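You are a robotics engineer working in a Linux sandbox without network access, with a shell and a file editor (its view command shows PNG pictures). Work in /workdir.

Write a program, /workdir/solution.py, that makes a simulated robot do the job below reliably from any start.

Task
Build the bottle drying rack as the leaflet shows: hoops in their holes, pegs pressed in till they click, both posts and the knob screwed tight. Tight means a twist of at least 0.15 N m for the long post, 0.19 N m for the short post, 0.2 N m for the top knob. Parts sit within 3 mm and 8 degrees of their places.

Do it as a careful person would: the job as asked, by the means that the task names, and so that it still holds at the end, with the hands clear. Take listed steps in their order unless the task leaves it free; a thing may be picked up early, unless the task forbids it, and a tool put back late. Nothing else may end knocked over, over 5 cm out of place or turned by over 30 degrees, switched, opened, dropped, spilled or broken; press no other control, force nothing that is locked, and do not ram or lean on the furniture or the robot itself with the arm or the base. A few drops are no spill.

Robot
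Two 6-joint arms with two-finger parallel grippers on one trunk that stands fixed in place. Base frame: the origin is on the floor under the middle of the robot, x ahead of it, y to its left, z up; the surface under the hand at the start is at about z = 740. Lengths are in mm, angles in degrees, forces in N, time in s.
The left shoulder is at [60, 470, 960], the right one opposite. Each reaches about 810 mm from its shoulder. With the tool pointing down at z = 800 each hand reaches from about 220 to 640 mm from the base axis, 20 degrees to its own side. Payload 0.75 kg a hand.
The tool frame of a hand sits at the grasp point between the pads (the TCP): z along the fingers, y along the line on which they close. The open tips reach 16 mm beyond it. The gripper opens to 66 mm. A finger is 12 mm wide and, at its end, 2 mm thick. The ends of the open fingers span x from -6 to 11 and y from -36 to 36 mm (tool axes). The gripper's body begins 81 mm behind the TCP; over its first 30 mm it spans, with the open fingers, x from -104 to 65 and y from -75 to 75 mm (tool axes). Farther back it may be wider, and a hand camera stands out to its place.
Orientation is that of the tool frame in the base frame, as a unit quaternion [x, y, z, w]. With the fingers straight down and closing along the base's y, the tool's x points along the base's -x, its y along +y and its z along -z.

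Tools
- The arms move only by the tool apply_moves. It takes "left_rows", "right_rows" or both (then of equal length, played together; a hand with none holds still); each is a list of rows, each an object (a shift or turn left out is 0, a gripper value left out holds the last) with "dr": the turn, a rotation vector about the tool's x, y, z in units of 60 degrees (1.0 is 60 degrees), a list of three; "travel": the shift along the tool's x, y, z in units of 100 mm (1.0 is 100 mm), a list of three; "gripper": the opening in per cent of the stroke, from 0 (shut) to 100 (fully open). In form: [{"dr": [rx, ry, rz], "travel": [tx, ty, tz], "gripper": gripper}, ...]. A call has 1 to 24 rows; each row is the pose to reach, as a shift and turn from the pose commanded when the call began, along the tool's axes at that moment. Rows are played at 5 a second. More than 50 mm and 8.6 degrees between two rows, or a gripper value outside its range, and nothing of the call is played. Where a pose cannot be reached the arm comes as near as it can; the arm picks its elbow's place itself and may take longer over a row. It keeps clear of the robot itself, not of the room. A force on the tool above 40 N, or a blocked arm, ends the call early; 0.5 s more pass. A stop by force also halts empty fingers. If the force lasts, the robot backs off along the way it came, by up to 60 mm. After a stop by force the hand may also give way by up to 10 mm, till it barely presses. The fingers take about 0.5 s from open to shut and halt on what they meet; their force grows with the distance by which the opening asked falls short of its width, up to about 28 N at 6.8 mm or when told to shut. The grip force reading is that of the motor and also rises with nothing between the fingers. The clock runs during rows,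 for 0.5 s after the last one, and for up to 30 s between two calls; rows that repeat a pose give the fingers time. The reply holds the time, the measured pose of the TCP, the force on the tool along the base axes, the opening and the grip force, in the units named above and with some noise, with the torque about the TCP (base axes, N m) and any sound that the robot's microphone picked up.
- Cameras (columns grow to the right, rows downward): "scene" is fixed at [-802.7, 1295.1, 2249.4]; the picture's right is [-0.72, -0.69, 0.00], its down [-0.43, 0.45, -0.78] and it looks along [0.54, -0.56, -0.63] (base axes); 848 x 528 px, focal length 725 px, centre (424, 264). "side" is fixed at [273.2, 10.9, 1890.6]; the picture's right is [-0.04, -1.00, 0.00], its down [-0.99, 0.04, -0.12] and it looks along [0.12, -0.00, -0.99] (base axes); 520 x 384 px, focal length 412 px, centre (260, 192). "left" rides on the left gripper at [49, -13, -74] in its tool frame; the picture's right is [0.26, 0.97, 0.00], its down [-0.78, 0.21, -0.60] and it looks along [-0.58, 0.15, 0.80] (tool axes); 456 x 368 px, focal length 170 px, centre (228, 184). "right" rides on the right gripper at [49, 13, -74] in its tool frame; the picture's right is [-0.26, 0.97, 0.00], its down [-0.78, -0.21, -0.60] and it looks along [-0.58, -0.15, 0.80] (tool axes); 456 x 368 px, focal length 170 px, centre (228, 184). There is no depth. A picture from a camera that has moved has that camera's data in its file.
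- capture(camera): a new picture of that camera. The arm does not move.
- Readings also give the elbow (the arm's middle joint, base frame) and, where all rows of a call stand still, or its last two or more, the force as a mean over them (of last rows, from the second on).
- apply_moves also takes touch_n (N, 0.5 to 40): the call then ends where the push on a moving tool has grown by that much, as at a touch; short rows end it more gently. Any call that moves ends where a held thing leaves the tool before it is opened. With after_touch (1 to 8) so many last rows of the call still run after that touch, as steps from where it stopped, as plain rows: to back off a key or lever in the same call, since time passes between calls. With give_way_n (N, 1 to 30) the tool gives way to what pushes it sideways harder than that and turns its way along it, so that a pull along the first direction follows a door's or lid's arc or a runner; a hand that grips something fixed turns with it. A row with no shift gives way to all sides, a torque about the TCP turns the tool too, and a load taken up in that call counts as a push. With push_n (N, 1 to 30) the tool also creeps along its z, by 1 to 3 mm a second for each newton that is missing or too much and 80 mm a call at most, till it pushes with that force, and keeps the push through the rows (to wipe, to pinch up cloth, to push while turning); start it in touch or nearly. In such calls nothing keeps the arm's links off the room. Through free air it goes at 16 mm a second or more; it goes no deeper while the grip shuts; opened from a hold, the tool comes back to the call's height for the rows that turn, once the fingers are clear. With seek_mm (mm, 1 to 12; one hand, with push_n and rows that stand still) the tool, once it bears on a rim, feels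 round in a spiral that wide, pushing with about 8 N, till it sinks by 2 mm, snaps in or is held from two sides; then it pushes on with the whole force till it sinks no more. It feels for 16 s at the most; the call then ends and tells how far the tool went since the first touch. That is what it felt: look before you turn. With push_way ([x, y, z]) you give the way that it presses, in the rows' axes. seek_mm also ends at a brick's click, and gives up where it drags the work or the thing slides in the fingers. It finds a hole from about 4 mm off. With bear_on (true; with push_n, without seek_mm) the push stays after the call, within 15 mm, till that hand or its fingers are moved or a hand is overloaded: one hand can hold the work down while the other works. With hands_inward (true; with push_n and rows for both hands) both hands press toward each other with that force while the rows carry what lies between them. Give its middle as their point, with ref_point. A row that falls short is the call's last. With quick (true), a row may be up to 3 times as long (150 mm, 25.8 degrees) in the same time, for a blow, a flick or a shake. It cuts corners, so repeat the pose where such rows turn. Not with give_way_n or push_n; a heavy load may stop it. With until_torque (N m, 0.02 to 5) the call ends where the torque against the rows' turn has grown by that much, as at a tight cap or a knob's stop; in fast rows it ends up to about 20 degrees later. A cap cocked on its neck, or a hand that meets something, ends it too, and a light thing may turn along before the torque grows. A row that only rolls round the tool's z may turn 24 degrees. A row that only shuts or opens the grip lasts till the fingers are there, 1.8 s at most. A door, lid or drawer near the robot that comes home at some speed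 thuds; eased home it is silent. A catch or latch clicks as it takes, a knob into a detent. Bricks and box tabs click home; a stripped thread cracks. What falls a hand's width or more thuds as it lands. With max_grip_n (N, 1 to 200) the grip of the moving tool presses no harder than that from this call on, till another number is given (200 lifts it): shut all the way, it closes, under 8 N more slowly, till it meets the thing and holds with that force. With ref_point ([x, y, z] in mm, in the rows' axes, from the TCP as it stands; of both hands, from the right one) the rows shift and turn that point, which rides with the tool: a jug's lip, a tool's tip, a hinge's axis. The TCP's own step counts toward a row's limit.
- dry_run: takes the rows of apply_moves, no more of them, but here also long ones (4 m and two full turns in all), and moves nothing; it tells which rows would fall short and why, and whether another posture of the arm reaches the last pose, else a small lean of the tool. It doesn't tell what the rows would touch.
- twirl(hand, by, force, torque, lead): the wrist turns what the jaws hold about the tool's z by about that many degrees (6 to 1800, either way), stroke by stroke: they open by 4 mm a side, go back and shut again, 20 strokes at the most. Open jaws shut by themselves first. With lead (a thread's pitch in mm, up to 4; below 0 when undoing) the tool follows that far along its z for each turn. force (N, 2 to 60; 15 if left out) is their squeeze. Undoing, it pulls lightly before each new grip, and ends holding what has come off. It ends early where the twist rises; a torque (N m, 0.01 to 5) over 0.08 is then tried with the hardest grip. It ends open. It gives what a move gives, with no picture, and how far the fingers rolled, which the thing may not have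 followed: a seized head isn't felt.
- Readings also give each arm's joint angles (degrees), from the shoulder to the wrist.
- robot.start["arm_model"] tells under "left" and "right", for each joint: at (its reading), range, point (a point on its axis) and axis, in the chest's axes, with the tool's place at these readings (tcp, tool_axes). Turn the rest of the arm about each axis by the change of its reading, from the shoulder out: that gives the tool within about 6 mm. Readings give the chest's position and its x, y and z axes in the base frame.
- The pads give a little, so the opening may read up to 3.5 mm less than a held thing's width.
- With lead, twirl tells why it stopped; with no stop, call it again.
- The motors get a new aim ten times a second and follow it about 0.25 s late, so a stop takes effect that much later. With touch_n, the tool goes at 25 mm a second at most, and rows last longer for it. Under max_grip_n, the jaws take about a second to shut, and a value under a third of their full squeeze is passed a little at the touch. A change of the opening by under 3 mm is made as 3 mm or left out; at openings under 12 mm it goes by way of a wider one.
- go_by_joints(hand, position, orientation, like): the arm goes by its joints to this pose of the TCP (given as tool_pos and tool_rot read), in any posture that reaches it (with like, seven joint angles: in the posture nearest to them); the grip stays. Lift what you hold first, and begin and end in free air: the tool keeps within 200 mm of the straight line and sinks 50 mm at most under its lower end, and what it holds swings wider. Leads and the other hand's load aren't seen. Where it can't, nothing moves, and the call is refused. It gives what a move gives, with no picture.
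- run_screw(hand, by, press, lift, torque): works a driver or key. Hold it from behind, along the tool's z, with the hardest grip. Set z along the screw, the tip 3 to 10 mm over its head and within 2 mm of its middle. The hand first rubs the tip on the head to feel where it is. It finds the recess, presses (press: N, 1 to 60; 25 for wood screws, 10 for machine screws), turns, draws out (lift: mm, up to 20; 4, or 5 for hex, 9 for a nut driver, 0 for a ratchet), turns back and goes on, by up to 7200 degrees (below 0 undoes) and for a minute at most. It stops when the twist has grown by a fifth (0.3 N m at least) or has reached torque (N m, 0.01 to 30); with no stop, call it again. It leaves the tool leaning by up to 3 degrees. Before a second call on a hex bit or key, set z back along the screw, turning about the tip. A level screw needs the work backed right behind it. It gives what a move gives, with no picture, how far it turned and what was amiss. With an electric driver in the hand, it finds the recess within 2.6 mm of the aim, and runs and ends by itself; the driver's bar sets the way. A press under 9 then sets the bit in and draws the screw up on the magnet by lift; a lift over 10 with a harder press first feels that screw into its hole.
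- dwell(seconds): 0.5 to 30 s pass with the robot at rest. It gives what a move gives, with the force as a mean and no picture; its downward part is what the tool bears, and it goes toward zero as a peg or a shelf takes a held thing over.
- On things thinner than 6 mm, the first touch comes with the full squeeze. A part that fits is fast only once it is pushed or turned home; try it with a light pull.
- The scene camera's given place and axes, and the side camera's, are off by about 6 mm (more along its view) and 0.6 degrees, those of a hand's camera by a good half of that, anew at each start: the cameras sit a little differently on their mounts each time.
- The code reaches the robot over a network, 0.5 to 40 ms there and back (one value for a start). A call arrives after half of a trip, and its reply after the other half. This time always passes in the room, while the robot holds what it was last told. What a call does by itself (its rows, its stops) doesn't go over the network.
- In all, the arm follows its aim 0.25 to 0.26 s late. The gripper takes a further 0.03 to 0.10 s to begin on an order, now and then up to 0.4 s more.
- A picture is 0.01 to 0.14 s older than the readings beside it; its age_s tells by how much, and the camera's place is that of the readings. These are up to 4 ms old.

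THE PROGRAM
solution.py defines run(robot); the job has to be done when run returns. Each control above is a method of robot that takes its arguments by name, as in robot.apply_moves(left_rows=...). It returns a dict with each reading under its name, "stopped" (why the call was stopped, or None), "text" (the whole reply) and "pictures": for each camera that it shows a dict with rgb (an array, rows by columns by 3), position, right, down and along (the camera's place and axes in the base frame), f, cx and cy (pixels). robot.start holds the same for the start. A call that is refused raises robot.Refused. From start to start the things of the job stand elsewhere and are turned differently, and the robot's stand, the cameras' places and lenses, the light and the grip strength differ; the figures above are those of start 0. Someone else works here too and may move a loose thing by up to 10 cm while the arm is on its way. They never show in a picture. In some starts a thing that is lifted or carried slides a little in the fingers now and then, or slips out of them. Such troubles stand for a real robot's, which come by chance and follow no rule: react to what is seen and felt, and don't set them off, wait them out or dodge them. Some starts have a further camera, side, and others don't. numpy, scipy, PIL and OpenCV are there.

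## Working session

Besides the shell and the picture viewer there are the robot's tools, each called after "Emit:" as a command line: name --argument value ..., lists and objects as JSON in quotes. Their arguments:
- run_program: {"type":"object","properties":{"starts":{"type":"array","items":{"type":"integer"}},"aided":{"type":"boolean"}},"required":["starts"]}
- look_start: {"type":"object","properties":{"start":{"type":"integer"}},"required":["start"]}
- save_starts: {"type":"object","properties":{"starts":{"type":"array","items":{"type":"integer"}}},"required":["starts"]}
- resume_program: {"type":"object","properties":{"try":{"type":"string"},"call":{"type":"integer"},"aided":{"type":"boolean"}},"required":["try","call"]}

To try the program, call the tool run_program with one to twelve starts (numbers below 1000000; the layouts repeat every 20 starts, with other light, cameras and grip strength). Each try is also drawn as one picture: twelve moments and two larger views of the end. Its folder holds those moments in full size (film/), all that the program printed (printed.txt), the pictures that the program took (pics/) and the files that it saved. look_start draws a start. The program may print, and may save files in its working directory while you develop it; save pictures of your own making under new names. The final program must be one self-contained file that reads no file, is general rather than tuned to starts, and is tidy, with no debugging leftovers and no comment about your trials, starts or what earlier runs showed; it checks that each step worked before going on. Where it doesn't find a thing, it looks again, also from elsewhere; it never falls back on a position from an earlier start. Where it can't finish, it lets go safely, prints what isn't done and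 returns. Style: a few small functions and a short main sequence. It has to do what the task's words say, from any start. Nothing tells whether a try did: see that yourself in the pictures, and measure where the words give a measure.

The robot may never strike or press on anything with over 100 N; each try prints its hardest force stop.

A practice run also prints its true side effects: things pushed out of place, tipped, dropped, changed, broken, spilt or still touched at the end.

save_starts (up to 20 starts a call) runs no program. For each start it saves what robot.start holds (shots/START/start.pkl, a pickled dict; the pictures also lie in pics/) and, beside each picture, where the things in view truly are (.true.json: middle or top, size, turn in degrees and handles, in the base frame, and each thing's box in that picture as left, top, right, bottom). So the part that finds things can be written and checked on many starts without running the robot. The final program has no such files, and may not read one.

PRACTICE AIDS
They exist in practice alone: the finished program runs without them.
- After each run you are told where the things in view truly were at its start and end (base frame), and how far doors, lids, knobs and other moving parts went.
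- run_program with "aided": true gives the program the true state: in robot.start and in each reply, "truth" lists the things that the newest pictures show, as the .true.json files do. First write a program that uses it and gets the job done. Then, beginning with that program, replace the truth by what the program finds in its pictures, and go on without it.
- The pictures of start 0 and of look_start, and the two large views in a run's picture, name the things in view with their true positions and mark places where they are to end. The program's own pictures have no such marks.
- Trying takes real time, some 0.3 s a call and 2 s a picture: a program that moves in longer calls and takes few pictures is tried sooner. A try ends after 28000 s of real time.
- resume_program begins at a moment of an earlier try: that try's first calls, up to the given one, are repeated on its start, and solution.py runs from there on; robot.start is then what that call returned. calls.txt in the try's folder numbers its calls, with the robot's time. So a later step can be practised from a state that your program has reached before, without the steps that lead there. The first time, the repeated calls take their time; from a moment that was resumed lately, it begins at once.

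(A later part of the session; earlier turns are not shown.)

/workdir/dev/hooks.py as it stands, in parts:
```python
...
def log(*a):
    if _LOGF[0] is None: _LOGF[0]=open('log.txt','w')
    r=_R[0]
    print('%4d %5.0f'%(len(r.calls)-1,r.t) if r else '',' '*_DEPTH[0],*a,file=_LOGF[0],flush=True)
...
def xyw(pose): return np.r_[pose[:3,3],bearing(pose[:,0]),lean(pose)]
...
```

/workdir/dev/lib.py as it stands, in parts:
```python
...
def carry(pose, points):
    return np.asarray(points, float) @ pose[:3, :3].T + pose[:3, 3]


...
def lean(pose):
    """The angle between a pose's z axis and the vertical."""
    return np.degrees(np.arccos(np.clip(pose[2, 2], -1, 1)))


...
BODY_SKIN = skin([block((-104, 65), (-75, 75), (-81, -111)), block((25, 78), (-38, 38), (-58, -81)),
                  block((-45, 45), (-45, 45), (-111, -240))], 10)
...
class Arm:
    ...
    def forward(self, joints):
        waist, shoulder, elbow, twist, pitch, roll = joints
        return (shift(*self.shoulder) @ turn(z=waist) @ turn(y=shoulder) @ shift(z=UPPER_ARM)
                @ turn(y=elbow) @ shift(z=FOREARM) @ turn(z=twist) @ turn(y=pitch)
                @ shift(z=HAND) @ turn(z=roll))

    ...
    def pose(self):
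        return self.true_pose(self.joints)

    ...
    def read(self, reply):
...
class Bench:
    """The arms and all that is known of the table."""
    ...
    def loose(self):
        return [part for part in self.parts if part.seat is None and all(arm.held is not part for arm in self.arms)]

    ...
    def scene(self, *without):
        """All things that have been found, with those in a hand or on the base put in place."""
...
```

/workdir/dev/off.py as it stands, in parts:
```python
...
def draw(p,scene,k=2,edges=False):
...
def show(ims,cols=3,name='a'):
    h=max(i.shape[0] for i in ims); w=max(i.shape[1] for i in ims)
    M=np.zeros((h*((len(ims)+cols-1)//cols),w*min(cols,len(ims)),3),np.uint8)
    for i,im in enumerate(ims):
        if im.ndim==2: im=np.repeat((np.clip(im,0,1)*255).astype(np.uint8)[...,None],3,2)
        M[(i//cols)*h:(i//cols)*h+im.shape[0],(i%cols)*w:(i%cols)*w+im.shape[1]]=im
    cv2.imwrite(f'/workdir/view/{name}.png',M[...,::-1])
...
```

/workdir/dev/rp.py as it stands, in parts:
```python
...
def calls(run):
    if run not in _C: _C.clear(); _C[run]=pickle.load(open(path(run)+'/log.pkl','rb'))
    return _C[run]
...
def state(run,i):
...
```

```bash
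cd /workdir && for s in 27 28; do echo == $s; awk '/SABOTAGE (hoop|orange|green)/{f=1} f&&n<62{print substr($0,1,260); n++}' runs/021_start$s/log.txt; done
```

```text
== 27
 257   470    SABOTAGE orange peg [423.  91. 874.]
 259   473   TROUBLE in travel dropped
 259   473  recover 1
 291   528    hunt -> ('orange peg', '0.89', array([ 419.,  163.,  748., -175.,   90.]), [([433.0, 366.0, 789.0], -83.0, 0), ([441.0, 297.0, 789.0], -83.0, 0), ([368.0, 168.0, 748.0], 91.0, 92)]) 
 291   528   locate_parts -> [('orange peg', array([ 419.,  163.,  748., -175.,   90.])), ('short post', array([ 491., -655.,  752., -136.,   90.]))] base [372.6 -60.9 740.1 -86.3   0.2] cpu5
 291   528  recover -> ok cpu6
 291   528   plan -> none 
 291   528   pick ('orange peg', array([450.1, 289.9, 746.1, -26.3,   0.2]), 'tilt 8')
 293   538    glance orange peg 1.00/59 d[-1.2  1.6  0.4  1.1]
 295   540    glance orange peg 1.00/126 d[-0.1  0.   0.5  2.1]
 298   545   pick -> F [ 0.3 -0.2 -2.4] T 0.00 open 10.9 
 298   545   pecks orange peg
 300   549   glance rack base 0.95/245 d[-0.5 -0.9 -0.8  0.2]
 300   549   check_grip -> ('orange peg 1.00/39 d[ 0.2 -0.8 -0.4  0.4]', 'truth', ([320.0, -48.0, 836.0], -117.0, 1)) 
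 302   551   glance rack base 0.94/225 d[ 0.   0.4 -0.6  0.1]
 302   551   check_grip -> ('orange peg 1.00/37 d[ 0.2 -0.2 -0.3  0. ]', 'truth', ([324.0, -47.0, 821.0], -117.0, 0)) 
 304   554   push foot [ 0.6  0.  13.3]
 305   555   push -> foot [-0.3  0.9  9.4]F [ 1.  -1.7  4.2] T 0.05 open 10.9 
 306   556   press -> 4 foot [-0.3  0.8  9.3]F [-1.5  3.4  4. ] T -0.05 open 10.9 
 307   557   press -> 7 foot [-0.9  0.9  6.4]F [ 1.  -1.5  7.9] T -0.04 open 10.9 
 308   558   press -> 10 foot [-0.5  1.1  5.6]F [-1.5  3.3 11.3] T -0.05 open 10.9 
 309   560      !! ['heard: snap'] None
 309   560   press -> 13 foot [-1.2  1.1  1.1]F [-0.9  2.6 10.9] T 0.06 open 10.9 
 309   560   let_go ('foot [-1.2  1.1  1.1]', 'F [-0.9  2.6 10.9] T 0.06 open 10.9')
 310   560    play -> ('foot [-1.4  1.2  1.1]', 'F [ 2.8 -3.2  4.4] T 0.06 open 10.9') 
 312   564  press_peg -> ok 
 312   564   plan -> none 
 312   564   pick ('orange peg', array([443.2, 359.7, 745.3, -19. ,   0.1]), 'tilt 0')
 314   569    glance orange peg 1.00/49 d[-1.9  2.1  0.6  1.6]
 316   571    glance orange peg 1.00/106 d[-0.1  0.1  0.2  3.3]
 319   576   pick -> F [-0.9 -0.6 -3. ] T 0.00 open 11.1 
 319   576   pecks orange peg
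 321   580   glance rack base 0.97/172 d[-0.2 -0.6  0.   0.1]
 321   580   check_grip -> ('orange peg 1.00/29 d[-0.3 -0.6 -0.8  0.5]', 'truth', ([316.0, 22.0, 835.0], -116.0, 1)) 
 323   582   glance rack base 0.96/182 d[ 0.1  0.3 -0.   0.1]
 323   582   check_grip -> ('orange peg 0.93/28 d[-0.2 -0.  -0.2  0.2]', 'truth', ([318.0, 22.0, 818.0], -115.0, 0)) 
 327   587   push foot [ 0.2  0.7 13.6]
 328   588   push -> foot [ 0.4 -1.2 11.6]F [-1.3  0.   3.1] T -0.04 open 10.9 
 329   590   press -> 4 foot [ 0.2 -1.1 10.1]F [-2.1  3.7  2.8] T -0.03 open 11.1 
 330   591   press -> 7 foot [ 0.2 -1.  10. ]F [ 3.3 -4.3  2.9] T 0.00 open 10.9 
 331   592   press -> 10 foot [ 0.  -1.2  7.5]F [ 1.7 -3.4  2.3] T -0.04 open 10.9 
 332   593   press -> 10 foot [ 0.2 -0.9  5.7]F [-1.2  3.6  9.5] T -0.01 open 10.9 
 333   594   press -> 13 foot [ 0.2 -1.3  4.8]F [-0.9  1.8 12.8] T -0.01 open 10.9 
 334   595      !! ['heard: snap'] None
 334   595   press -> 16 foot [-0.4 -0.   0.5]F [ 0.4 -0.7 16. ] T 0.01 open 10.9 
 334   595   let_go ('foot [-0.4 -0.   0.5]', 'F [ 0.4 -0.7 16. ] T 0.01 open 10.9')
 335   596    play -> ('foot [-0.5 -0.1  0.5]', 'F [-1.  -0.6  4. ] T 0.00 open 10.9') 
 337   600  press_peg -> ok 
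 337   600   plan -> none 
 337   600   plan -> none 
 337   600   pick ('orange peg', array([418.7, 162.6, 748.1,  90.8,  90. ]), 'tilt 100')
 339   605    glance orange peg 0.73/92 d[-2.3  0.8  0.6  1.2]
 341   607    glance orange peg 0.76/194 d[-0.4 -0.3  0.1  0.1]
 342   609    push 
 343   610    push -> F [-2.1  2.2  0.8] T 0.06 open 28.1 
 344   611   TROUBLE in pick the orange peg is not where it was seen
 344   611  recover 1
 377   668   locate_parts -> [('orange peg', array([419., 168., 748.,  93.,  90.])), ('short post', array([ 491., -655.,  752., -134.,   90.]))] base [372.7 -61.  739.7 -86.4   0.3] cpu4
 377   668  recover -> ok cpu5
 377   668   plan -> none 
 377   668   plan -> none 
 377   668   pick ('orange peg', array([418.8, 167.7, 748.4,  92.7,  90.3]), 'tilt 90')
== 28
 267   453    SABOTAGE orange peg [355. -36. 878.]
 269   456   TROUBLE in travel dropped
 269   456  recover 1
 302   512    hunt -> ('orange peg', '0.89', array([369., -52., 766., -60.,  90.]), [([496.0, 282.0, 789.0], -95.0, 0), ([489.0, 212.0, 789.0], -95.0, 0), ([395.0, -84.0, 765.0], 20.0, 92)]) 
 302   512   locate_parts -> [('orange peg', array([369., -52., 766., -60.,  90.])), ('short post', array([ 669., -399.,  753., -167.,   90.]))] base [357.1 -84.4 740.5 -85.5   0.1] cpu5
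 302   512  recover -> ok cpu6
 302   512   best_pulls -> ((0, 1, 0.7), array([357.1, -84.4, 740.5, -85.5,   0.1]), array([160.7,   2.3,   0. ]), 0) 
 302   512   plan -> none 
 302   512   pick ('orange peg', array([489.1, 207.2, 746.9, -30.3,   0.2]), 'tilt 16')
 304   522    glance orange peg 0.97/64 d[0.1 0.2 1.7 0.8]
 306   524    glance orange peg 0.99/135 d[-0.4  0.   0.5  0.5]
 309   529   pick -> F [-0.1  0.7 -2.7] T 0.00 open 11.1 
 309   529   pecks orange peg
 311   534   glance rack base 0.87/187 d[-0.   0.8 -0.5  0.1]
 311   534   check_grip -> ('orange peg 0.92/53 d[ 0.9 -0.9 -0.3  1. ]', 'truth', ([311.0, -75.0, 834.0], -150.0, 1)) 
 313   535   glance rack base 0.87/186 d[ 0.2 -0.1 -0.5  0.1]
 313   535   check_grip -> ('orange peg 1.00/47 d[-0.2  1.3  0.8  0.4]', 'truth', ([315.0, -69.0, 819.0], -149.0, 1)) 
 314   537   push foot [ 0.2  0.  14.7]
 315   538   push -> foot [-0.3  1.  10.3]F [-1.   1.6  5.5] T -0.05 open 11.1 
 316   539   press -> 4 foot [-0.5  0.9  7.2]F [-2.7  5.2  6.2] T 0.00 open 11.1 
 317   540   press -> 10 foot [-0.2  0.5  5.2]F [ 1.  -0.6 13.6] T 0.04 open 11.1 
 318   542      !! ['heard: snap'] None
 318   542   press -> 13 foot [-0.2  1.2  1.7]F [ 1.4 -0.8 17.6] T -0.04 open 11.1 
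 318   542   let_go ('foot [-0.2  1.2  1.7]', 'F [ 1.4 -0.8 17.6] T -0.04 open 11.1')
 319   542    play -> ('foot [-0.4  1.2  1.7]', 'F [ 0.1 -0.2  5. ] T -0.01 open 11.1') 
 321   546  press_peg -> ok 
 321   546   best_pulls -> ((0, 1, 0.7), array([357.2, -83.6, 739.5, -85.4,   0.1]), array([160.2,   1.7,   0. ]), 0) 
 321   546   plan -> none 
 321   546   pick ('orange peg', array([496.5, 276.7, 746.3, -28.4,   0.1]), 'tilt 0')
 323   551    glance orange peg 0.73/48 d[ 0.6 -0.6  0.8  0.1]
 325   553    glance orange peg 0.97/101 d[-0.3  0.7  1.   2. ]
 330   561   pick -> F [-1.1  0.2 -2.5] T -0.02 open 11.1 
 330   561   pecks orange peg
 332   565   glance rack base 0.93/197 d[ 0.1 -0.  -0.1  0.1]
 332   565   check_grip -> ('orange peg 0.85/27 d[-0.8 -0.8  0.2  1. ]', 'truth', ([305.0, -7.0, 836.0], -136.0, 1)) 
 334   567   glance rack base 0.94/201 d[ 0.6  0.2 -0.1  0. ]
 334   567   check_grip -> ('orange peg 1.00/25 d[-0.4  0.3  0.1  0.3]', 'truth', ([308.0, -6.0, 818.0], -136.0, 1)) 
 335   568   push foot [ 0.5 -0.6 13.8]
 336   569   push -> foot [-0.8  0.  10.2]F [-0.2 -0.6  1.3] T 0.02 open 11.1 
 337   570   press -> 4 foot [-0.7  0.   8.6]F [-4.1  4.3  4. ] T 0.03 open 11.1 
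 338   572   press -> 7 foot [-1.  -0.   6.1]F [-0.9 -0.9  6.1] T -0.02 open 11.1 
 339   573   press -> 10 foot [-0.6 -0.   4.5]F [-1.3 -1.3 12.5] T 0.01 open 11.1 
 340   574   press -> 13 foot [-0.6  0.1  4.4]F [-0.1 -3.3 11.6] T 0.07 open 11.1 
 341   575      !! ['heard: snap'] None
 341   575   press -> 16 foot [-0.8  0.3  0.4]F [-3.2  2.  15.8] T -0.02 open 11.1 
 341   575   let_go ('foot [-0.8  0.3  0.4]', 'F [-3.2  2.  15.8] T -0.02 open 11.1')
 342   576    play -> ('foot [-1.   0.3  0.3]', 'F [-0.7 -0.9  8.3] T -0.02 open 11.1') 
 344   579  press_peg -> ok 
 344   579   best_pulls -> ((0, 1, 0.7), array([357.9, -83.4, 739.3, -85.3,   0.1]), array([160.3,   1.9,   0. ]), 0) 
 344   579   plan -> none 
 344   579   plan -> none 
 344   579   plan -> none 
 344   579  TROUBLE in press_peg there is no way to bring the orange peg to its place
 344   579  recover 1
 377   636    hunt -> ('orange peg', '0.94', array([ 310., -100.,  765.,  140.,   90.]), [([309.0, -5.0, 802.0], -135.0, 1), ([315.0, -70.0, 802.0], -151.0, 2), ([347.0, -124.0, 765.0], -130.0, 92)]) cpu4
 377   636   locate_parts -> [('orange peg', array([ 310., -100.,  765.,  140.,   90.])), ('short post', array([ 669., -399.,  753., -164.,   90.]))] base [357.4 -84.2 740.2 -85.5   0. ] cpu8
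 377   636  recover -> ok cpu9
 377   636   best_pulls -> ((0, 1, 0.7), array([357.4, -84.2, 740.2, -85.5,   0. ]), array([160.5,   2.3,   0. ]), 0) 
 377   636   plan -> none 
 377   636   plan -> none 
 377   636   plan -> none 
 377   636  TROUBLE in press_peg there is no way to bring the orange peg to its place
```

```bash
cat /tmp/a0 /tmp/a1 | sed 's/ h[0-9][0-9] h[0-9][0-9] h[0-9][0-9]/ hhh/' | awk '{printf "%s", $1; for(i=2;i<=NF;i++){ if($i ~ /!!/ || $i ~ /^[ls][0-9]/ || $i ~ /^[hogybt][0-6][0-9]$/ || $i ~ /s$/) printf " %s",$i}; printf " | "} END{print ""}'
```

```text
007_start0 l73 s74 13s | 007_start2 o68 l82 s82 19s | 007_start4 l79 s76 16s | 007_start6 l73 s77 9s | 007_start8 l70 s76 11s | 013_start10 l82 s69 21s | 013_start12 l51!!5 s81 56s | 013_start14 l74 s80 12s | 013_start16 l71 s70 19s | 013_start18 l80 s76 12s | 016_start100 l75 s73 11s | 016_start103 o60 y69 l81 s78 62s | 016_start106 l77 s73 9s | 016_start109 o64 o63 t97!!5 l76 s86 40s | 016_start116 o63 l73 s77 34s | 019_start10 l81 s67 20s | 019_start12 l50 s77 53s | 019_start16 l73 s73 8s | 019_start2 l83 s78 13s | 019_start5 l79 s80 12s | 021_start23 y68 l75 s78 10s | 021_start27 h76!!5 l54 s88 43s | 021_start29 l73 s50 45s | 021_start33 l77 s83 12s | 021_start37 y67 l81 s81!!24 12s | 013_start1 l80 s80 12s | 007_start3 l70 s81 12s | 007_start5 l78 s81 12s | 007_start7 h75!!5 h69 l78 s82 13s | 013_start9 g94!!6 l77 s86 12s | 013_start11 l77 s75 13s | 013_start13 l76 s80 12s | 013_start15 l71 s80 14s | 013_start17 l85 s82!!24 12s | 013_start19 l72 s66 21s | 016_start101 l82 s77 13s | 016_start104 l81 s82 15s | 016_start108 l78 s72 11s | 016_start114 l70 s84 24s | 016_start117 l83 s80 12s | 019_start11 l76 s76 13s | 019_start15 l69 s80 24s | 019_start17 l82 s84!!24 12s | 019_start4 l79 s80 15s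 | 019_start7 hhh!!6 o92!!5 l77 s84 12s | 021_start25 l78 s83 14s | 021_start28 y67 l76 s70 11s | 021_start32 l52 s79 52s | 021_start34 o66 l81 s84 26s | 021_start38 y65 l80 s69 19s | 
```

```bash
cd /workdir && for s in 27; do echo == $s; awk '$1>=377 && n<48{print substr($0,1,200); n++}' runs/021_start$s/log.txt; done; sed -n 338,346p runs/021_start27/calls.txt | cut -c1-200
```

```text
== 27
 377   668   locate_parts -> [('orange peg', array([419., 168., 748.,  93.,  90.])), ('short post', array([ 491., -655.,  752., -134.,   90.]))] base [372.7 -61.  739.7 -86.4   0.3] cpu4
 377   668  recover -> ok cpu5
 377   668   plan -> none 
 377   668   plan -> none 
 377   668   pick ('orange peg', array([418.8, 167.7, 748.4,  92.7,  90.3]), 'tilt 90')
 380   682    glance orange peg 0.79/123 d[ 0.6 -1.   3.9  0.3]
 382   684    glance orange peg 0.79/249 d[ 2.1 -0.   3.7  0.4]
 385   689    push 
 386   690    push -> F [-0.4  0.4  0.7] T -0.03 open 27.9 
 387   691   TROUBLE in pick the orange peg is not where it was seen
 387   691  recover 2
 420   750   locate_parts -> [('orange peg', array([418., 168., 752.,  93.,  90.])), ('short post', array([ 492., -655.,  753., -161.,   90.]))] base [372.7 -61.  740.1 -86.4   0.3] 
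 420   750  recover -> ok cpu5
 420   750   pick ('orange peg', array([418.3, 167.7, 752.2,  92.6,  90.2]), 'tilt 55')
 422   760    glance orange peg 0.91/57 d[-11.1  -2.6  -1.6   0.8]
 424   761    glance orange peg 0.94/111 d[-0.2 -0.4 -0.6  0.2]
 425   763    push 
 426   764    push -> F [ 0.7 -0.7  0.8] T 0.03 open 28.1 
 427   766   TROUBLE in pick the orange peg is not where it was seen
 427   766  recover 3
 460   822    hunt -> ('orange peg', '0.83', array([ 421.,  134.,  748., -156.,   90.]), [([318.0, 21.0, 801.0], -115.0, 0), ([323.0, -44.0, 801.0], -118.0, 0), ([370.0, 141.0, 748.0], -91.0, 92)]) 
 460   822    hunt -> ('top knob', '0.40', array([ 331., -571.,  740.,    0.,    0.]), [([336.0, -565.0, 756.0], 84.0, 0)]) 
 460   822    hunt -> ('top knob', '0.40', array([ 331., -571.,  740.,    0.,    0.]), [([336.0, -565.0, 756.0], 84.0, 0)]) 
 460   822   locate_parts -> [('orange peg', array([ 421.,  134.,  748., -156.,   90.])), ('top knob', None), ('short post', array([ 491., -655.,  753., -175.,   90.]))] base [372.6 -60.9 740.2 -86.3 
 460   822  recover -> ok cpu12
 460   822   plan -> none 
 460   822   plan -> none 
 460   822   pick ('orange peg', array([420.7, 133.7, 748.1, -91.1,  90. ]), 'tilt 110')
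 462   840    glance orange peg 0.88/99 d[-0.5  2.5  0.3  0.5]
 464   842    glance orange peg 0.89/208 d[ 0.1 -0.   0.4  0.3]
 465   844    push 
 466   845    push -> F [-3.   0.9  2.4] T 0.03 open 27.9 
 467   846     !! [] stopped in row 3 (left hand): the held thing left the tool; the commanded pose is now the measured one
 467   846    TROUBLE in move the left arm stopped in row 3 (left hand): the held thing left the tool; the commanded pose is now the measured one
 467   846  SABOTAGE skip press_peg
 472   856   pick ('green peg', array([527.2, 228.1, 745.9, -12.9,   0.3]), 'tilt 24')
 474   861    glance green peg 1.00/134 d[-1.   2.5  0.1  1.3]
 476   862    glance green peg 1.00/291 d[-0.2  0.  -0.2  0.9]
 479   868   pick -> F [ 0.9 -1.7 -1.7] T 0.02 open 11.1 
 479   868   pecks green peg
 481   871   glance rack base 0.83/197 d[-0.4  0.9 -0.6  0.3]
 481   871   check_grip -> ('green peg 0.99/135 d[ 1.  -0.1 -0.2  0.8]', 'truth', ([414.0, -39.0, 861.0], -128.0, 1)) 
 483   873   glance rack base 0.83/209 d[ 0.2 -0.  -0.4  0.1]
 483   873   check_grip -> ('green peg 0.97/134 d[ 0.1 -0.2 -0.2  0.2]', 'truth', ([418.0, -36.0, 850.0], -127.0, 1)) 
 484   875   push foot [ 1.  -0.2 15. ]
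 485   876   push -> foot [ 1.1 -0.8 10.1]F [-0.2 -0.1  1.2] T 0.03 open 11.1 
 486   877   press -> 4 foot [ 1.1 -0.7  9.4]F [ 3.  -4.2  1.8] T 0.02 open 11.1 
 487   878   press -> 7 foot [ 1.1 -0.7  8.3]F [ 3.7 -5.   3.3] T -0.04 open 11.1 
338 605.3 s apply_moves
339 605.3 s capture
340 607.0 s apply_moves
341 607.0 s capture
342 609.0 s apply_moves
343 609.9 s apply_moves
344 611.2 s apply_moves
345 612.2 s apply_moves
346 614.4 s apply_moves
```

```bash
cd /workdir/dev && cat > w4.py <<'E'
from rp import *
ims=[]
for run,caps in (('021_start27',(341,382,424,464)),):
  C=calls(run)
  for c in caps:
    B,a,p=state(run,c); peg=[q for q in B.loose() if lean(q.pose)>45 and 'peg' in q.name][0]
    ims.append(draw(p,B.scene(),1)[:, :])
    print(c,'peg',xyw(peg.pose),[ (t['centre'],t['yaw'],t['tilt']) for t in p.truth if 'peg' in t['name'] and t['tilt']>45])
    for i in range(c+1,c+7):
        if C[i][0]=='capture': break
        a.read(C[i][2]); tips=carry(a.pose,[(3,a.opening/2,16),(3,-a.opening/2,16)])
        print('  ',i,'tips z',tips[:,2],'tcp in peg',carry(inv(peg.pose),a.pose[:3,3]),'open',a.opening,a.force,C[i][2]['left_gripper_force'],C[i][2]['stopped'], [l for l in C[i][2]['text'].split('\n') if 'short' in l or 'body' in l])
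show(ims,2)
E
python3 w4.py
```

```text
341 peg [416.4 163.4 748.7  92.   90. ] [([368.0, 168.0, 748.0], 91.0, 92)]
   342 tips z [753.7 746.4] tcp in peg [-17.1   1.3  75.5] open 28.1 [0.6 0.1 0.9] 0.1 None []
   343 tips z [753.  745.6] tcp in peg [-16.1   0.9  74.8] open 28.1 [-2.1  2.2  0.8] 0.0 None []
   344 tips z [750.2 750.2] tcp in peg [-17.2   1.3  74.4] open 0.0 [-2.7  2.4  3.5] 25.1 None []
   345 tips z [750.2 750.2] tcp in peg [-17.2   1.4  74.3] open 0.0 [-2.2  2.5  2.3] 25.5 None []
   346 tips z [752.7 748.3] tcp in peg [-17.4   1.1  74.5] open 16.9 [-0.9  1.8 -0.1] 0.3 None []
   347 tips z [784.9 780.5] tcp in peg [-50.9   1.5  69.8] open 16.9 [ 0.3  1.6 -2.1] 0.0 None []
382 peg [419.4 166.7 752.3  92.9  90.2] [([368.0, 171.0, 748.0], 92.0, 92)]
   383 tips z [752.4 759.7] tcp in peg [-19.5  -2.   74.9] open 27.9 [ 0.8 -1.4  0.4] 0.1 None []
   384 tips z [753.  760.4] tcp in peg [-20.2  -1.9  74.8] open 27.9 [-2.1  2.4  0.9] 0.0 None []
   385 tips z [753.8 761. ] tcp in peg [-21.6   0.3  76.1] open 27.9 [-1.3 -0.3 -1.8] 0.0 None []
   386 tips z [752.7 759.7] tcp in peg [-20.6   1.4  73.3] open 27.9 [-0.4  0.4  0.7] 0.0 None []
   387 tips z [755.9 755.9] tcp in peg [-20.2   1.2  73.2] open 0.0 [-1.2  1.3  1. ] 25.7 None []
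   388 tips z [755.6 755.6] tcp in peg [-19.8   0.9  73.3] open 0.0 [-1.1  1.2  1.4] 26.0 None []
424 peg [407.2 165.1 750.6  93.5  90.2] [([368.0, 171.0, 748.0], 92.0, 92)]
   425 tips z [751.9 744.7] tcp in peg [-13.    0.7  88. ] open 28.1 [-0.5  0.6  1.3] 0.1 None []
   426 tips z [751.3 744. ] tcp in peg [-12.2   0.7  86.5] open 28.1 [ 0.7 -0.7  0.8] 0.1 None []
   427 tips z [749.1 749.1] tcp in peg [-13.7   0.4  85.2] open 0.0 [ 0.9 -1.   1.1] 25.8 None []
   428 tips z [748.9 748.9] tcp in peg [-13.4   0.3  85.3] open 0.0 [ 1.1 -1.3  2.5] 26.3 None []
   429 tips z [750.9 746.6] tcp in peg [-13.2   0.3  85.4] open 16.9 [-0.2  0.1  1.7] 0.1 None []
   430 tips z [778.1 773.7] tcp in peg [-41.1  -0.7 104.8] open 16.9 [ 1.4 -2.2 -1.6] 0.0 None []Traceback (most recent call last):
  File "/workdir/dev/w4.py", line 6, in <module>
    B,a,p=state(run,c); peg=[q for q in B.loose() if lean(q.pose)>45 and 'peg' in q.name][0]
                                                     ~~~~^^^^^^^^
  File "/workdir/dev/lib.py", line 66, in lean
    return np.degrees(np.arccos(np.clip(pose[2, 2], -1, 1)))
                                        ~~~~^^^^^^
TypeError: 'NoneType' object is not subscriptable
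```

View /workdir/view/a.png

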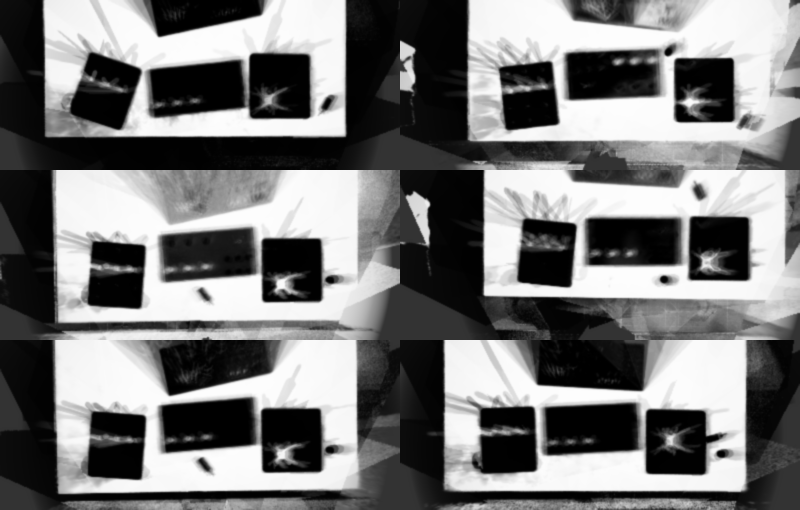

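```bash
cd /workdir && for s in 25 33; do echo == $s; awk '/SABOTAGE (hoop|orange|green)/{f=1} f&&/hunt|pick|TROUBLE|!!|glance (green|hoop)|put_down|SABO/&&n<34{print substr($0,1,170); n++}' runs/021_start$s/log.txt; done
```

```text
== 25
 278   446    SABOTAGE green peg [489. 121. 894.]
 280   449   TROUBLE in travel dropped
 312   503    hunt -> ('green peg', '0.96', array([483., 126., 753., -76.,  90.]), [([525.0, 310.0, 817.0], -103.0, 0), ([510.0, 241.0, 817.0], -104.0, 0), ([470.0, 187.0
 312   503   pick ('green peg', array([482.6, 125.8, 752.6,  12.8,  90.1]), 'tilt 55')
 315   516    glance green peg 1.00/119 d[-0.6 -1.2  1.7  0.2]
 317   517    glance green peg 1.00/249 d[-0.6  0.2  1.7  0.1]
 323   527       !! [] stopped in row 6 (left hand): the force on the tool passed its limit at 46 N (the readings are from after the stop); the commanded pose is now the 
 323   527      TROUBLE in move the left arm stopped in row 6 (left hand): the force on the tool passed its limit at 46 N (the readings are from after the stop); the comm
 356   583   pick ('green peg', array([494.3, 124.6, 755.2,  13.4,  90.1]), 'tilt 48')
 359   596    glance green peg 0.90/48 d[ 1.4  3.2 -0.3  1. ]
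 361   598    glance green peg 0.87/97 d[ 0.5 -0.  -0.1  0.1]
 365   604   TROUBLE in pick the green peg is not where it was seen
 398   661   pick ('green peg', array([499.5, 121.2, 754.2,  14.7,  90.2]), 'tilt 55')
 401   672    glance green peg 0.99/118 d[-0.2 -2.1  0.7  0.6]
 403   674    glance green peg 0.99/253 d[-0.3  0.3  1.1  0. ]
 408   682      !! [] stopped in row 4 (left hand): the force on the tool passed its limit at 43 N (the readings are from after the stop); the commanded pose is now the m
 408   682     TROUBLE in move the left arm stopped in row 4 (left hand): the force on the tool passed its limit at 43 N (the readings are from after the stop); the comma
 408   682  SABOTAGE skip press_peg
 413   694   pick ('green peg', array([499. , 119.4, 756.1,  14.2,  90.2]), 'tilt 55')
 416   702    glance green peg 0.99/112 d[15.  -4.4 -0.1  0.1]
 418   703    glance green peg 1.00/246 d[-0.1 -0.3  0.1  0.2]
 423   711      !! [] stopped in row 2 (left hand): the force on the tool passed its limit at 44 N (the readings are from after the stop); the commanded pose is now the m
 423   711     TROUBLE in move the left arm stopped in row 2 (left hand): the force on the tool passed its limit at 44 N (the readings are from after the stop); the comma
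 456   769   pick ('green peg', array([531.9, 110.1, 755.4,  12.8,  90.4]), 'tilt 48')
 459   782    glance green peg 0.95/78 d[-0.9  0.7  0.7  0.2]
 461   784    glance green peg 0.95/159 d[-0.1  0.2  0.6  0.2]
 467   792   pick -> F [ 3.3 -1.3 -3. ] T -0.01 open 10.8 
 478   811      !! ['heard: snap'] None
 481   815   pick ('green peg', array([552.2, 217.6, 747.5, -30.2,   0.4]), 'tilt 16')
 484   823    glance green peg 1.00/107 d[-0.5  2.3  0.1  0.2]
 486   824    glance green peg 1.00/230 d[-0.2 -0.2  0.   3.2]
 489   830   pick -> F [-0.3  0.  -1.3] T 0.02 open 11.2 
 498   841      !! ['heard: snap'] None
 501   845    pick ('long post', array([ 529.6, -335.9,  744.2,   15.4,    0.3]), 'tilt 0')
== 33
  84   170    SABOTAGE hoop [338.  66. 886.]
  86   173   TROUBLE in travel dropped
 118   228    hunt -> ('hoop', '0.84', array([240., 238., 745., -95.,  90.]), [([323.0, 377.0, 783.0], -88.0, 0), ([325.0, 307.0, 783.0], -88.0, 0), ([238.0, 203.0, 745.0
 118   228   pick ('hoop', array([326.7, 305.1, 745.7,  91.2,   0. ]), 'tilt 24')
 121   244    glance hoop 0.77/102 d[3.7 0.  2.2 0.7]
 123   245    glance hoop 0.82/207 d[1.1 0.3 1.8 0.1]
 126   250   pick -> F [ 0.5  0.9 -1.8] T -0.06 open 10.9 
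 139   270   pick ('hoop', array([324.5, 375.4, 744.3, -88.9,   0. ]), 'tilt 8')
 141   276    glance hoop 0.94/77 d[2.  0.3 1.  0.1]
 143   278    glance hoop 0.91/163 d[-0.9 -0.3  1.1  0.3]
 147   284   pick -> F [-1.2  0.7 -2.5] T 0.05 open 10.9 
 164   307  TROUBLE in set_hoop there is no way to bring the hoop to its place
 197   365   pick ('hoop', array([240.5, 238. , 744.6, -98.6,  89.9]), 'tilt 80')
 199   376    glance hoop 0.91/181 d[0.7 0.2 1.3 0.4]
 201   378    glance hoop 0.94/370 d[ 0.  -0.2 -0.2  0.3]
 208   385   TROUBLE in pick the hoop is not where it was seen
 241   440   pick ('hoop', array([240.6, 238.1, 745. , -74.8,  89.5]), 'tilt 80')
 243   451    glance hoop 0.92/176 d[1.3 0.2 0.8 0.2]
 245   453    glance hoop 0.94/373 d[-0.1  0.1 -0.3  0.3]
 252   459   TROUBLE in pick the hoop is not where it was seen
 285   516   pick ('hoop', array([241.8, 238.6, 745.1, -76.4,  89. ]), 'tilt 80')
 287   526    glance hoop 0.94/174 d[ 0.9 -0.4  0.5  0.3]
 289   528    glance hoop 0.95/373 d[-0.1  0.  -0.3  0.3]
 296   535   TROUBLE in pick the hoop is not where it was seen
 296   535  SABOTAGE skip set_hoop
```

```bash
cd /workdir/dev && cat > w4.py <<'E'
from rp import *
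ims=[]
for run,caps,nm in (('021_start25',(315,317,403),'green'),('021_start33',(201,),'hoop')):
  C=calls(run)
  for c in caps:
    B,a,p=state(run,c); peg=[q for q in B.loose() if q.pose is not None and lean(q.pose)>45 and nm in q.name][0]
    ims.append(draw(p,B.scene(),1.5)[:480, :])
    print(c,'peg',xyw(peg.pose),xyw(B.insert.pose),[ (t['centre'],t['yaw'],t['tilt']) for t in p.truth if nm in t['name'] and t['tilt']>45 or 'insert' in t['name']])
    for i in range(c+1,c+9):
        if C[i][0]=='capture': break
        a.read(C[i][2]); tips=carry(a.pose,[(3,a.opening/2,16),(3,-a.opening/2,16)])
        print('  ',i,'tips z',tips[:,2],'tcp in peg',carry(inv(peg.pose),a.pose[:3,3]),'open',a.opening,a.force,'q',a.joints.round(), [l[:100] for l in C[i][2]['text'].split('\n') if 'short' in l or 'body' in l])
show(ims,2)
E
python3 w4.py
```

```text
315 peg [482.6 125.8 752.6  12.8  90.1] [412.  269.8 740.5  78.3   0.1] [([470.0, 187.0, 754.0], 4.0, 92), ([417.0, 262.0, 749.0], -103.0, 0)]
   316 tips z [765.6 772.6] tcp in peg [-29.4   2.4 152.9] open 27.6 [-1.7  0.6  2.1] q [-18.  37. 114. -95.  20. -28.] []
317 peg [481.9 124.6 754.3  12.9  90. ] [412.  269.8 740.5  78.3   0.1] [([470.0, 187.0, 754.0], 4.0, 92), ([417.0, 262.0, 749.0], -103.0, 0)]
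   318 tips z [762.7 770.1] tcp in peg [-21.5  -8.  139. ] open 27.6 [-4.4  3.3 13.6] q [-19.  40. 111. -99.  20. -25.] []
   319 tips z [762.1 769.8] tcp in peg [-20.9  -8.4 138.1] open 27.3 [-5.4  4.7 22.5] q [ -19.   40.  112. -102.   20.  -22.] []
   320 tips z [762. 769.] tcp in peg [-20.6  -7.8 138.2] open 26.2 [ 0.9  1.1 24.9] q [-19.  40. 111. -99.  20. -26.] []
   321 tips z [761.8 768.6] tcp in peg [-20.4  -7.6 137.9] open 25.5 [ 2.5  0.8 30.2] q [-19.  40. 111. -99.  20. -26.] []
   322 tips z [761.7 768.4] tcp in peg [-20.4  -7.2 138. ] open 24.8 [ 6.5 -3.1 31.7] q [-19.  40. 111. -99.  20. -26.] []
   323 tips z [763.2 770.8] tcp in peg [-22.1  -8.  138.4] open 27.6 [-1.3  2.3  3.1] q [ -19.   40.  112. -100.   20.  -24.] []
   324 tips z [763.4 770.3] tcp in peg [-21.7  -9.  138.8] open 24.8 [-0.5 -0.1 -0.3] q [ -19.   40.  111. -101.   20.  -24.] []
   325 tips z [763.  774.7] tcp in peg [-23.  -11.6 138.2] open 41.3 [0.2 1.4 4.2] q [ -19.   40.  111. -101.   20.  -24.] []
403 peg [499.3 119.1 755.   14.2  90.2] [425.7 248.  740.3  78.1   0. ] [([485.0, 181.0, 752.0], -161.0, 91), ([431.0, 240.0, 749.0], -103.0, 0)]
   404 tips z [760.3 767.8] tcp in peg [-18.  -10.9 140.7] open 27.6 [-5.4  7.9 15.4] q [ -20.   42.  109. -100.   18.  -27.] []
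   405 tips z [760.  767.2] tcp in peg [-17.6 -10.7 140.2] open 26.6 [-1.1  6.  17.2] q [ -20.   42.  108. -100.   19.  -28.] []
   406 tips z [759.7 766.8] tcp in peg [-17.3 -10.4 140. ] open 26.2 [ 1.5  7.2 22.6] q [ -19.   42.  108. -100.   19.  -27.] []
   407 tips z [759.4 766.4] tcp in peg [-17.  -10.2 139.9] open 25.9 [ 0.   9.4 32.5] q [ -19.   42.  109. -102.   19.  -26.] []
   408 tips z [760.4 767.9] tcp in peg [-18.  -11.2 140.5] open 28.0 [-1.8  1.3  2. ] q [ -19.   42.  109. -101.   18.  -28.] []
   409 tips z [761.  767.6] tcp in peg [-18.1 -11.2 140.4] open 24.8 [-0.8  0.6  1. ] q [ -19.   42.  108. -101.   19.  -28.] []
   410 tips z [758.3 769.6] tcp in peg [-17.7 -11.8 141.5] open 42.0 [-0.2  0.6  0.4] q [ -19.   42.  109. -101.   18.  -28.] []
   411 tips z [784.  795.1] tcp in peg [-45.1  -8.9 161.8] open 42.0 [ 2.1 -0.8 -2.5] q [-17.  35. 113. -94.  19. -33.] []
201 peg [241.2 238.3 745.9 -83.2  89.8] [396.9 306.6 740.2  91.2   0. ] [([238.0, 203.0, 745.0], -91.0, 88), ([395.0, 310.0, 749.0], -89.0, 0)]
   202 tips z [751.1 751.4] tcp in peg [-21.5   0.3  49.1] open 66.0 [ 1.2 -1.4  1.1] q [ -61.   37.  107.    9.   46. -154.] ['left hand out of reach, approached as far as the arm can: row 4 (row 4: the arm would meet the robot']
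   203 tips z [750.6 750.8] tcp in peg [-20.9   0.5  48.9] open 66.0 [ 0.1 -1.7  1.1] q [ -60.   37.  107.    9.   46. -154.] ['left hand out of reach, approached as far as the arm can: row 1 (row 1: the arm would meet the robot']
   204 tips z [750.4 750.6] tcp in peg [-20.7   0.6  48.6] open 66.0 [ 0.  -0.9  0.7] q [ -60.   37.  107.    9.   46. -154.] ['left hand out of reach, approached as far as the arm can: row 1 (row 1: the arm would meet the robot']
   205 tips z [750.3 750.5] tcp in peg [-20.6   0.6  48.5] open 66.0 [-0.3 -0.6  0.1] q [ -60.   37.  107.    9.   46. -154.] ['left hand out of reach, approached as far as the arm can: row 1 (row 1: the arm would meet the robot']
   206 tips z [750.1 750.3] tcp in peg [-20.4   0.5  48. ] open 66.0 [ 0.2 -1.1  0. ] q [ -60.   37.  107.    9.   46. -154.] ['left hand out of reach, approached as far as the arm can: row 2 (row 2: the arm would meet the robot']
   207 tips z [749.9 750.2] tcp in peg [-20.3   0.5  47.9] open 66.0 [ 0.1 -0.5  1.1] q [ -60.   37.  107.    9.   46. -154.] ['left hand out of reach, approached as far as the arm can: row 2 (row 2: the arm would meet the robot']
   208 tips z [750.4 750.4] tcp in peg [-20.6   0.7  48.5] open 0.0 [ 0.1 -0.5  1.5] q [ -60.   37.  107.    9.   45. -154.] []
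   209 tips z [750.7 750.7] tcp in peg [-20.9  -1.2  45.5] open 0.0 [ 0.9 -0.9 -2.1] q [ -60.   37.  107.    9.   47. -155.] []
```

View /workdir/view/a.png

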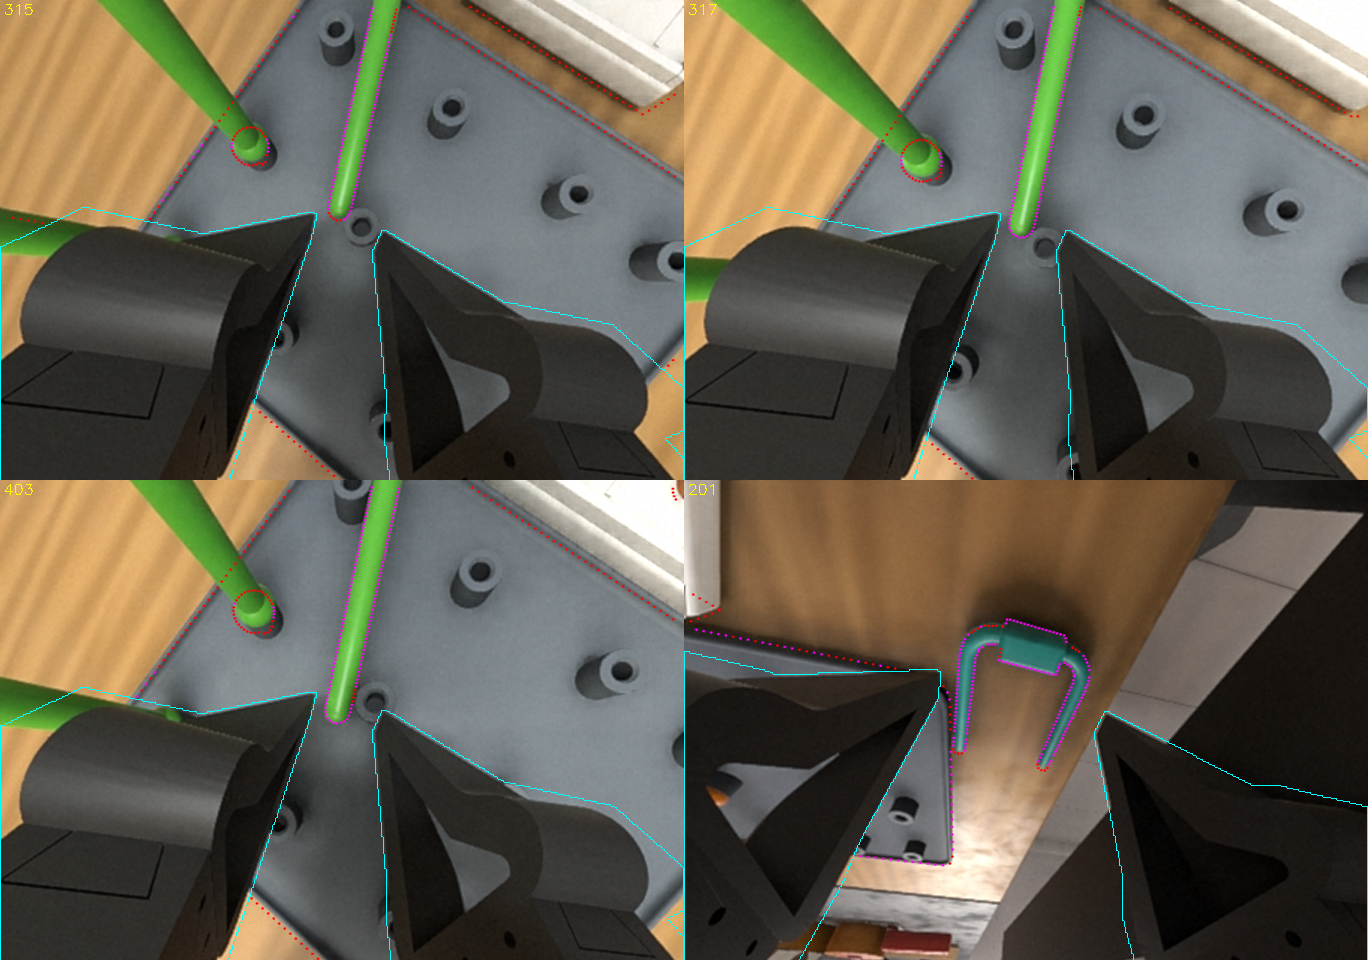

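```bash
cd /workdir/dev && cat > w5.py <<'E'
from rp import *
for f in sorted(glob.glob('/workdir/runs/019_*/log.pkl')+glob.glob('/workdir/runs/021_*/log.pkl')):
    run=f.split('/')[-2]; C=calls(run)
    class R: start=C[0][2]
    B=Bench(R); last=-9
    for i,(m,k,r) in enumerate(C):
        t=[l for l in r.get('text','').split('\n') if 'out of reach' in l]
        if t:
            a=B.left if 'left' in t[0] else B.right; a.read(r); P=a.forward(a.joints); pts=carry(P,BODY_SKIN); d=norm(np.maximum(pts[:,::2]-(180,827),0),axis=1)
            if i>last+3: print(run,i,a.name,'tcp',P[:3,3].round(),'zaxis',np.round(100*P[:3,2]),'q',a.joints.round(),'body gap %.0f at'%d.min(),BODY_SKIN[d.argmin()].round(),t[0].split('(')[-1][:70])
            last=i
E
python3 w5.py
```

```text
019_start12 77 right tcp [270. -41. 800.] zaxis [ 52.   4. -86.] q [  76.   45.   88.  -44.   45. -108.] body gap 0 at [-104.  -75.  -95.] row 13: the arm would meet the robot's body; short by 10.0 mm and 3.0 
019_start12 122 right tcp [270. -40. 800.] zaxis [ 52.   4. -86.] q [  76.   45.   88.  -44.   45. -108.] body gap 0 at [-104.  -75.  -95.] row 13: the arm would meet the robot's body; short by 9.0 mm and 3.0 d
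019_start12 167 right tcp [281. -50. 792.] zaxis [ 38.  22. -90.] q [  69.   41.   97.  -37.   27. -112.] body gap 0 at [-104.  -75.  -86.] row 13: the arm would meet the robot's body; short by 11.0 mm and 4.0 
019_start17 481 right tcp [ 316. -161.  907.] zaxis [ 45.  87. -22.] q [  39.   24.  138.  154.   62. -175.] body gap 41 at [  65.   75. -104.] 1 is at the shoulder); short by 2.0 mm and 8.0 degrees)
019_start7 49 right tcp [ 343. -214.  829.] zaxis [ 74.   5. -67.] q [ 61.  28. 125. -95.  38. -24.] body gap 5 at [-104.   75. -111.] row 9: the arm would meet the robot's body; short by 10.0 mm and 4.0 d
019_start7 95 right tcp [ 343. -215.  828.] zaxis [ 74.   5. -68.] q [ 61.  28. 125. -94.  39. -24.] body gap 4 at [-104.   75. -111.] row 9: the arm would meet the robot's body; short by 12.0 mm and 4.0 d
019_start7 141 right tcp [ 343. -211.  828.] zaxis [ 74.   6. -67.] q [ 61.  28. 125. -95.  38. -25.] body gap 6 at [-104.   75. -111.] row 9: the arm would meet the robot's body; short by 7.0 mm and 2.0 de
021_start33 202 left tcp [241. 194. 767.] zaxis [  2.  20. -98.] q [ -61.   37.  107.    9.   46. -154.] body gap 9 at [ 50.  68. -81.] row 4: the arm would meet the robot's body; short by 5.0 mm and 0.0 de
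021_start33 246 left tcp [241. 197. 767.] zaxis [  2.  19. -98.] q [ -60.   36.  108.    9.   45. -154.] body gap 10 at [ 50.  68. -81.] row 4: the arm would meet the robot's body; short by 6.0 mm and 0.0 de
021_start33 290 left tcp [241. 198. 768.] zaxis [  1.  18. -98.] q [ -60.   36.  108.    9.   45. -154.] body gap 10 at [ 50.  68. -81.] row 5: the arm would meet the robot's body; short by 3.0 mm and 0.0 de
```

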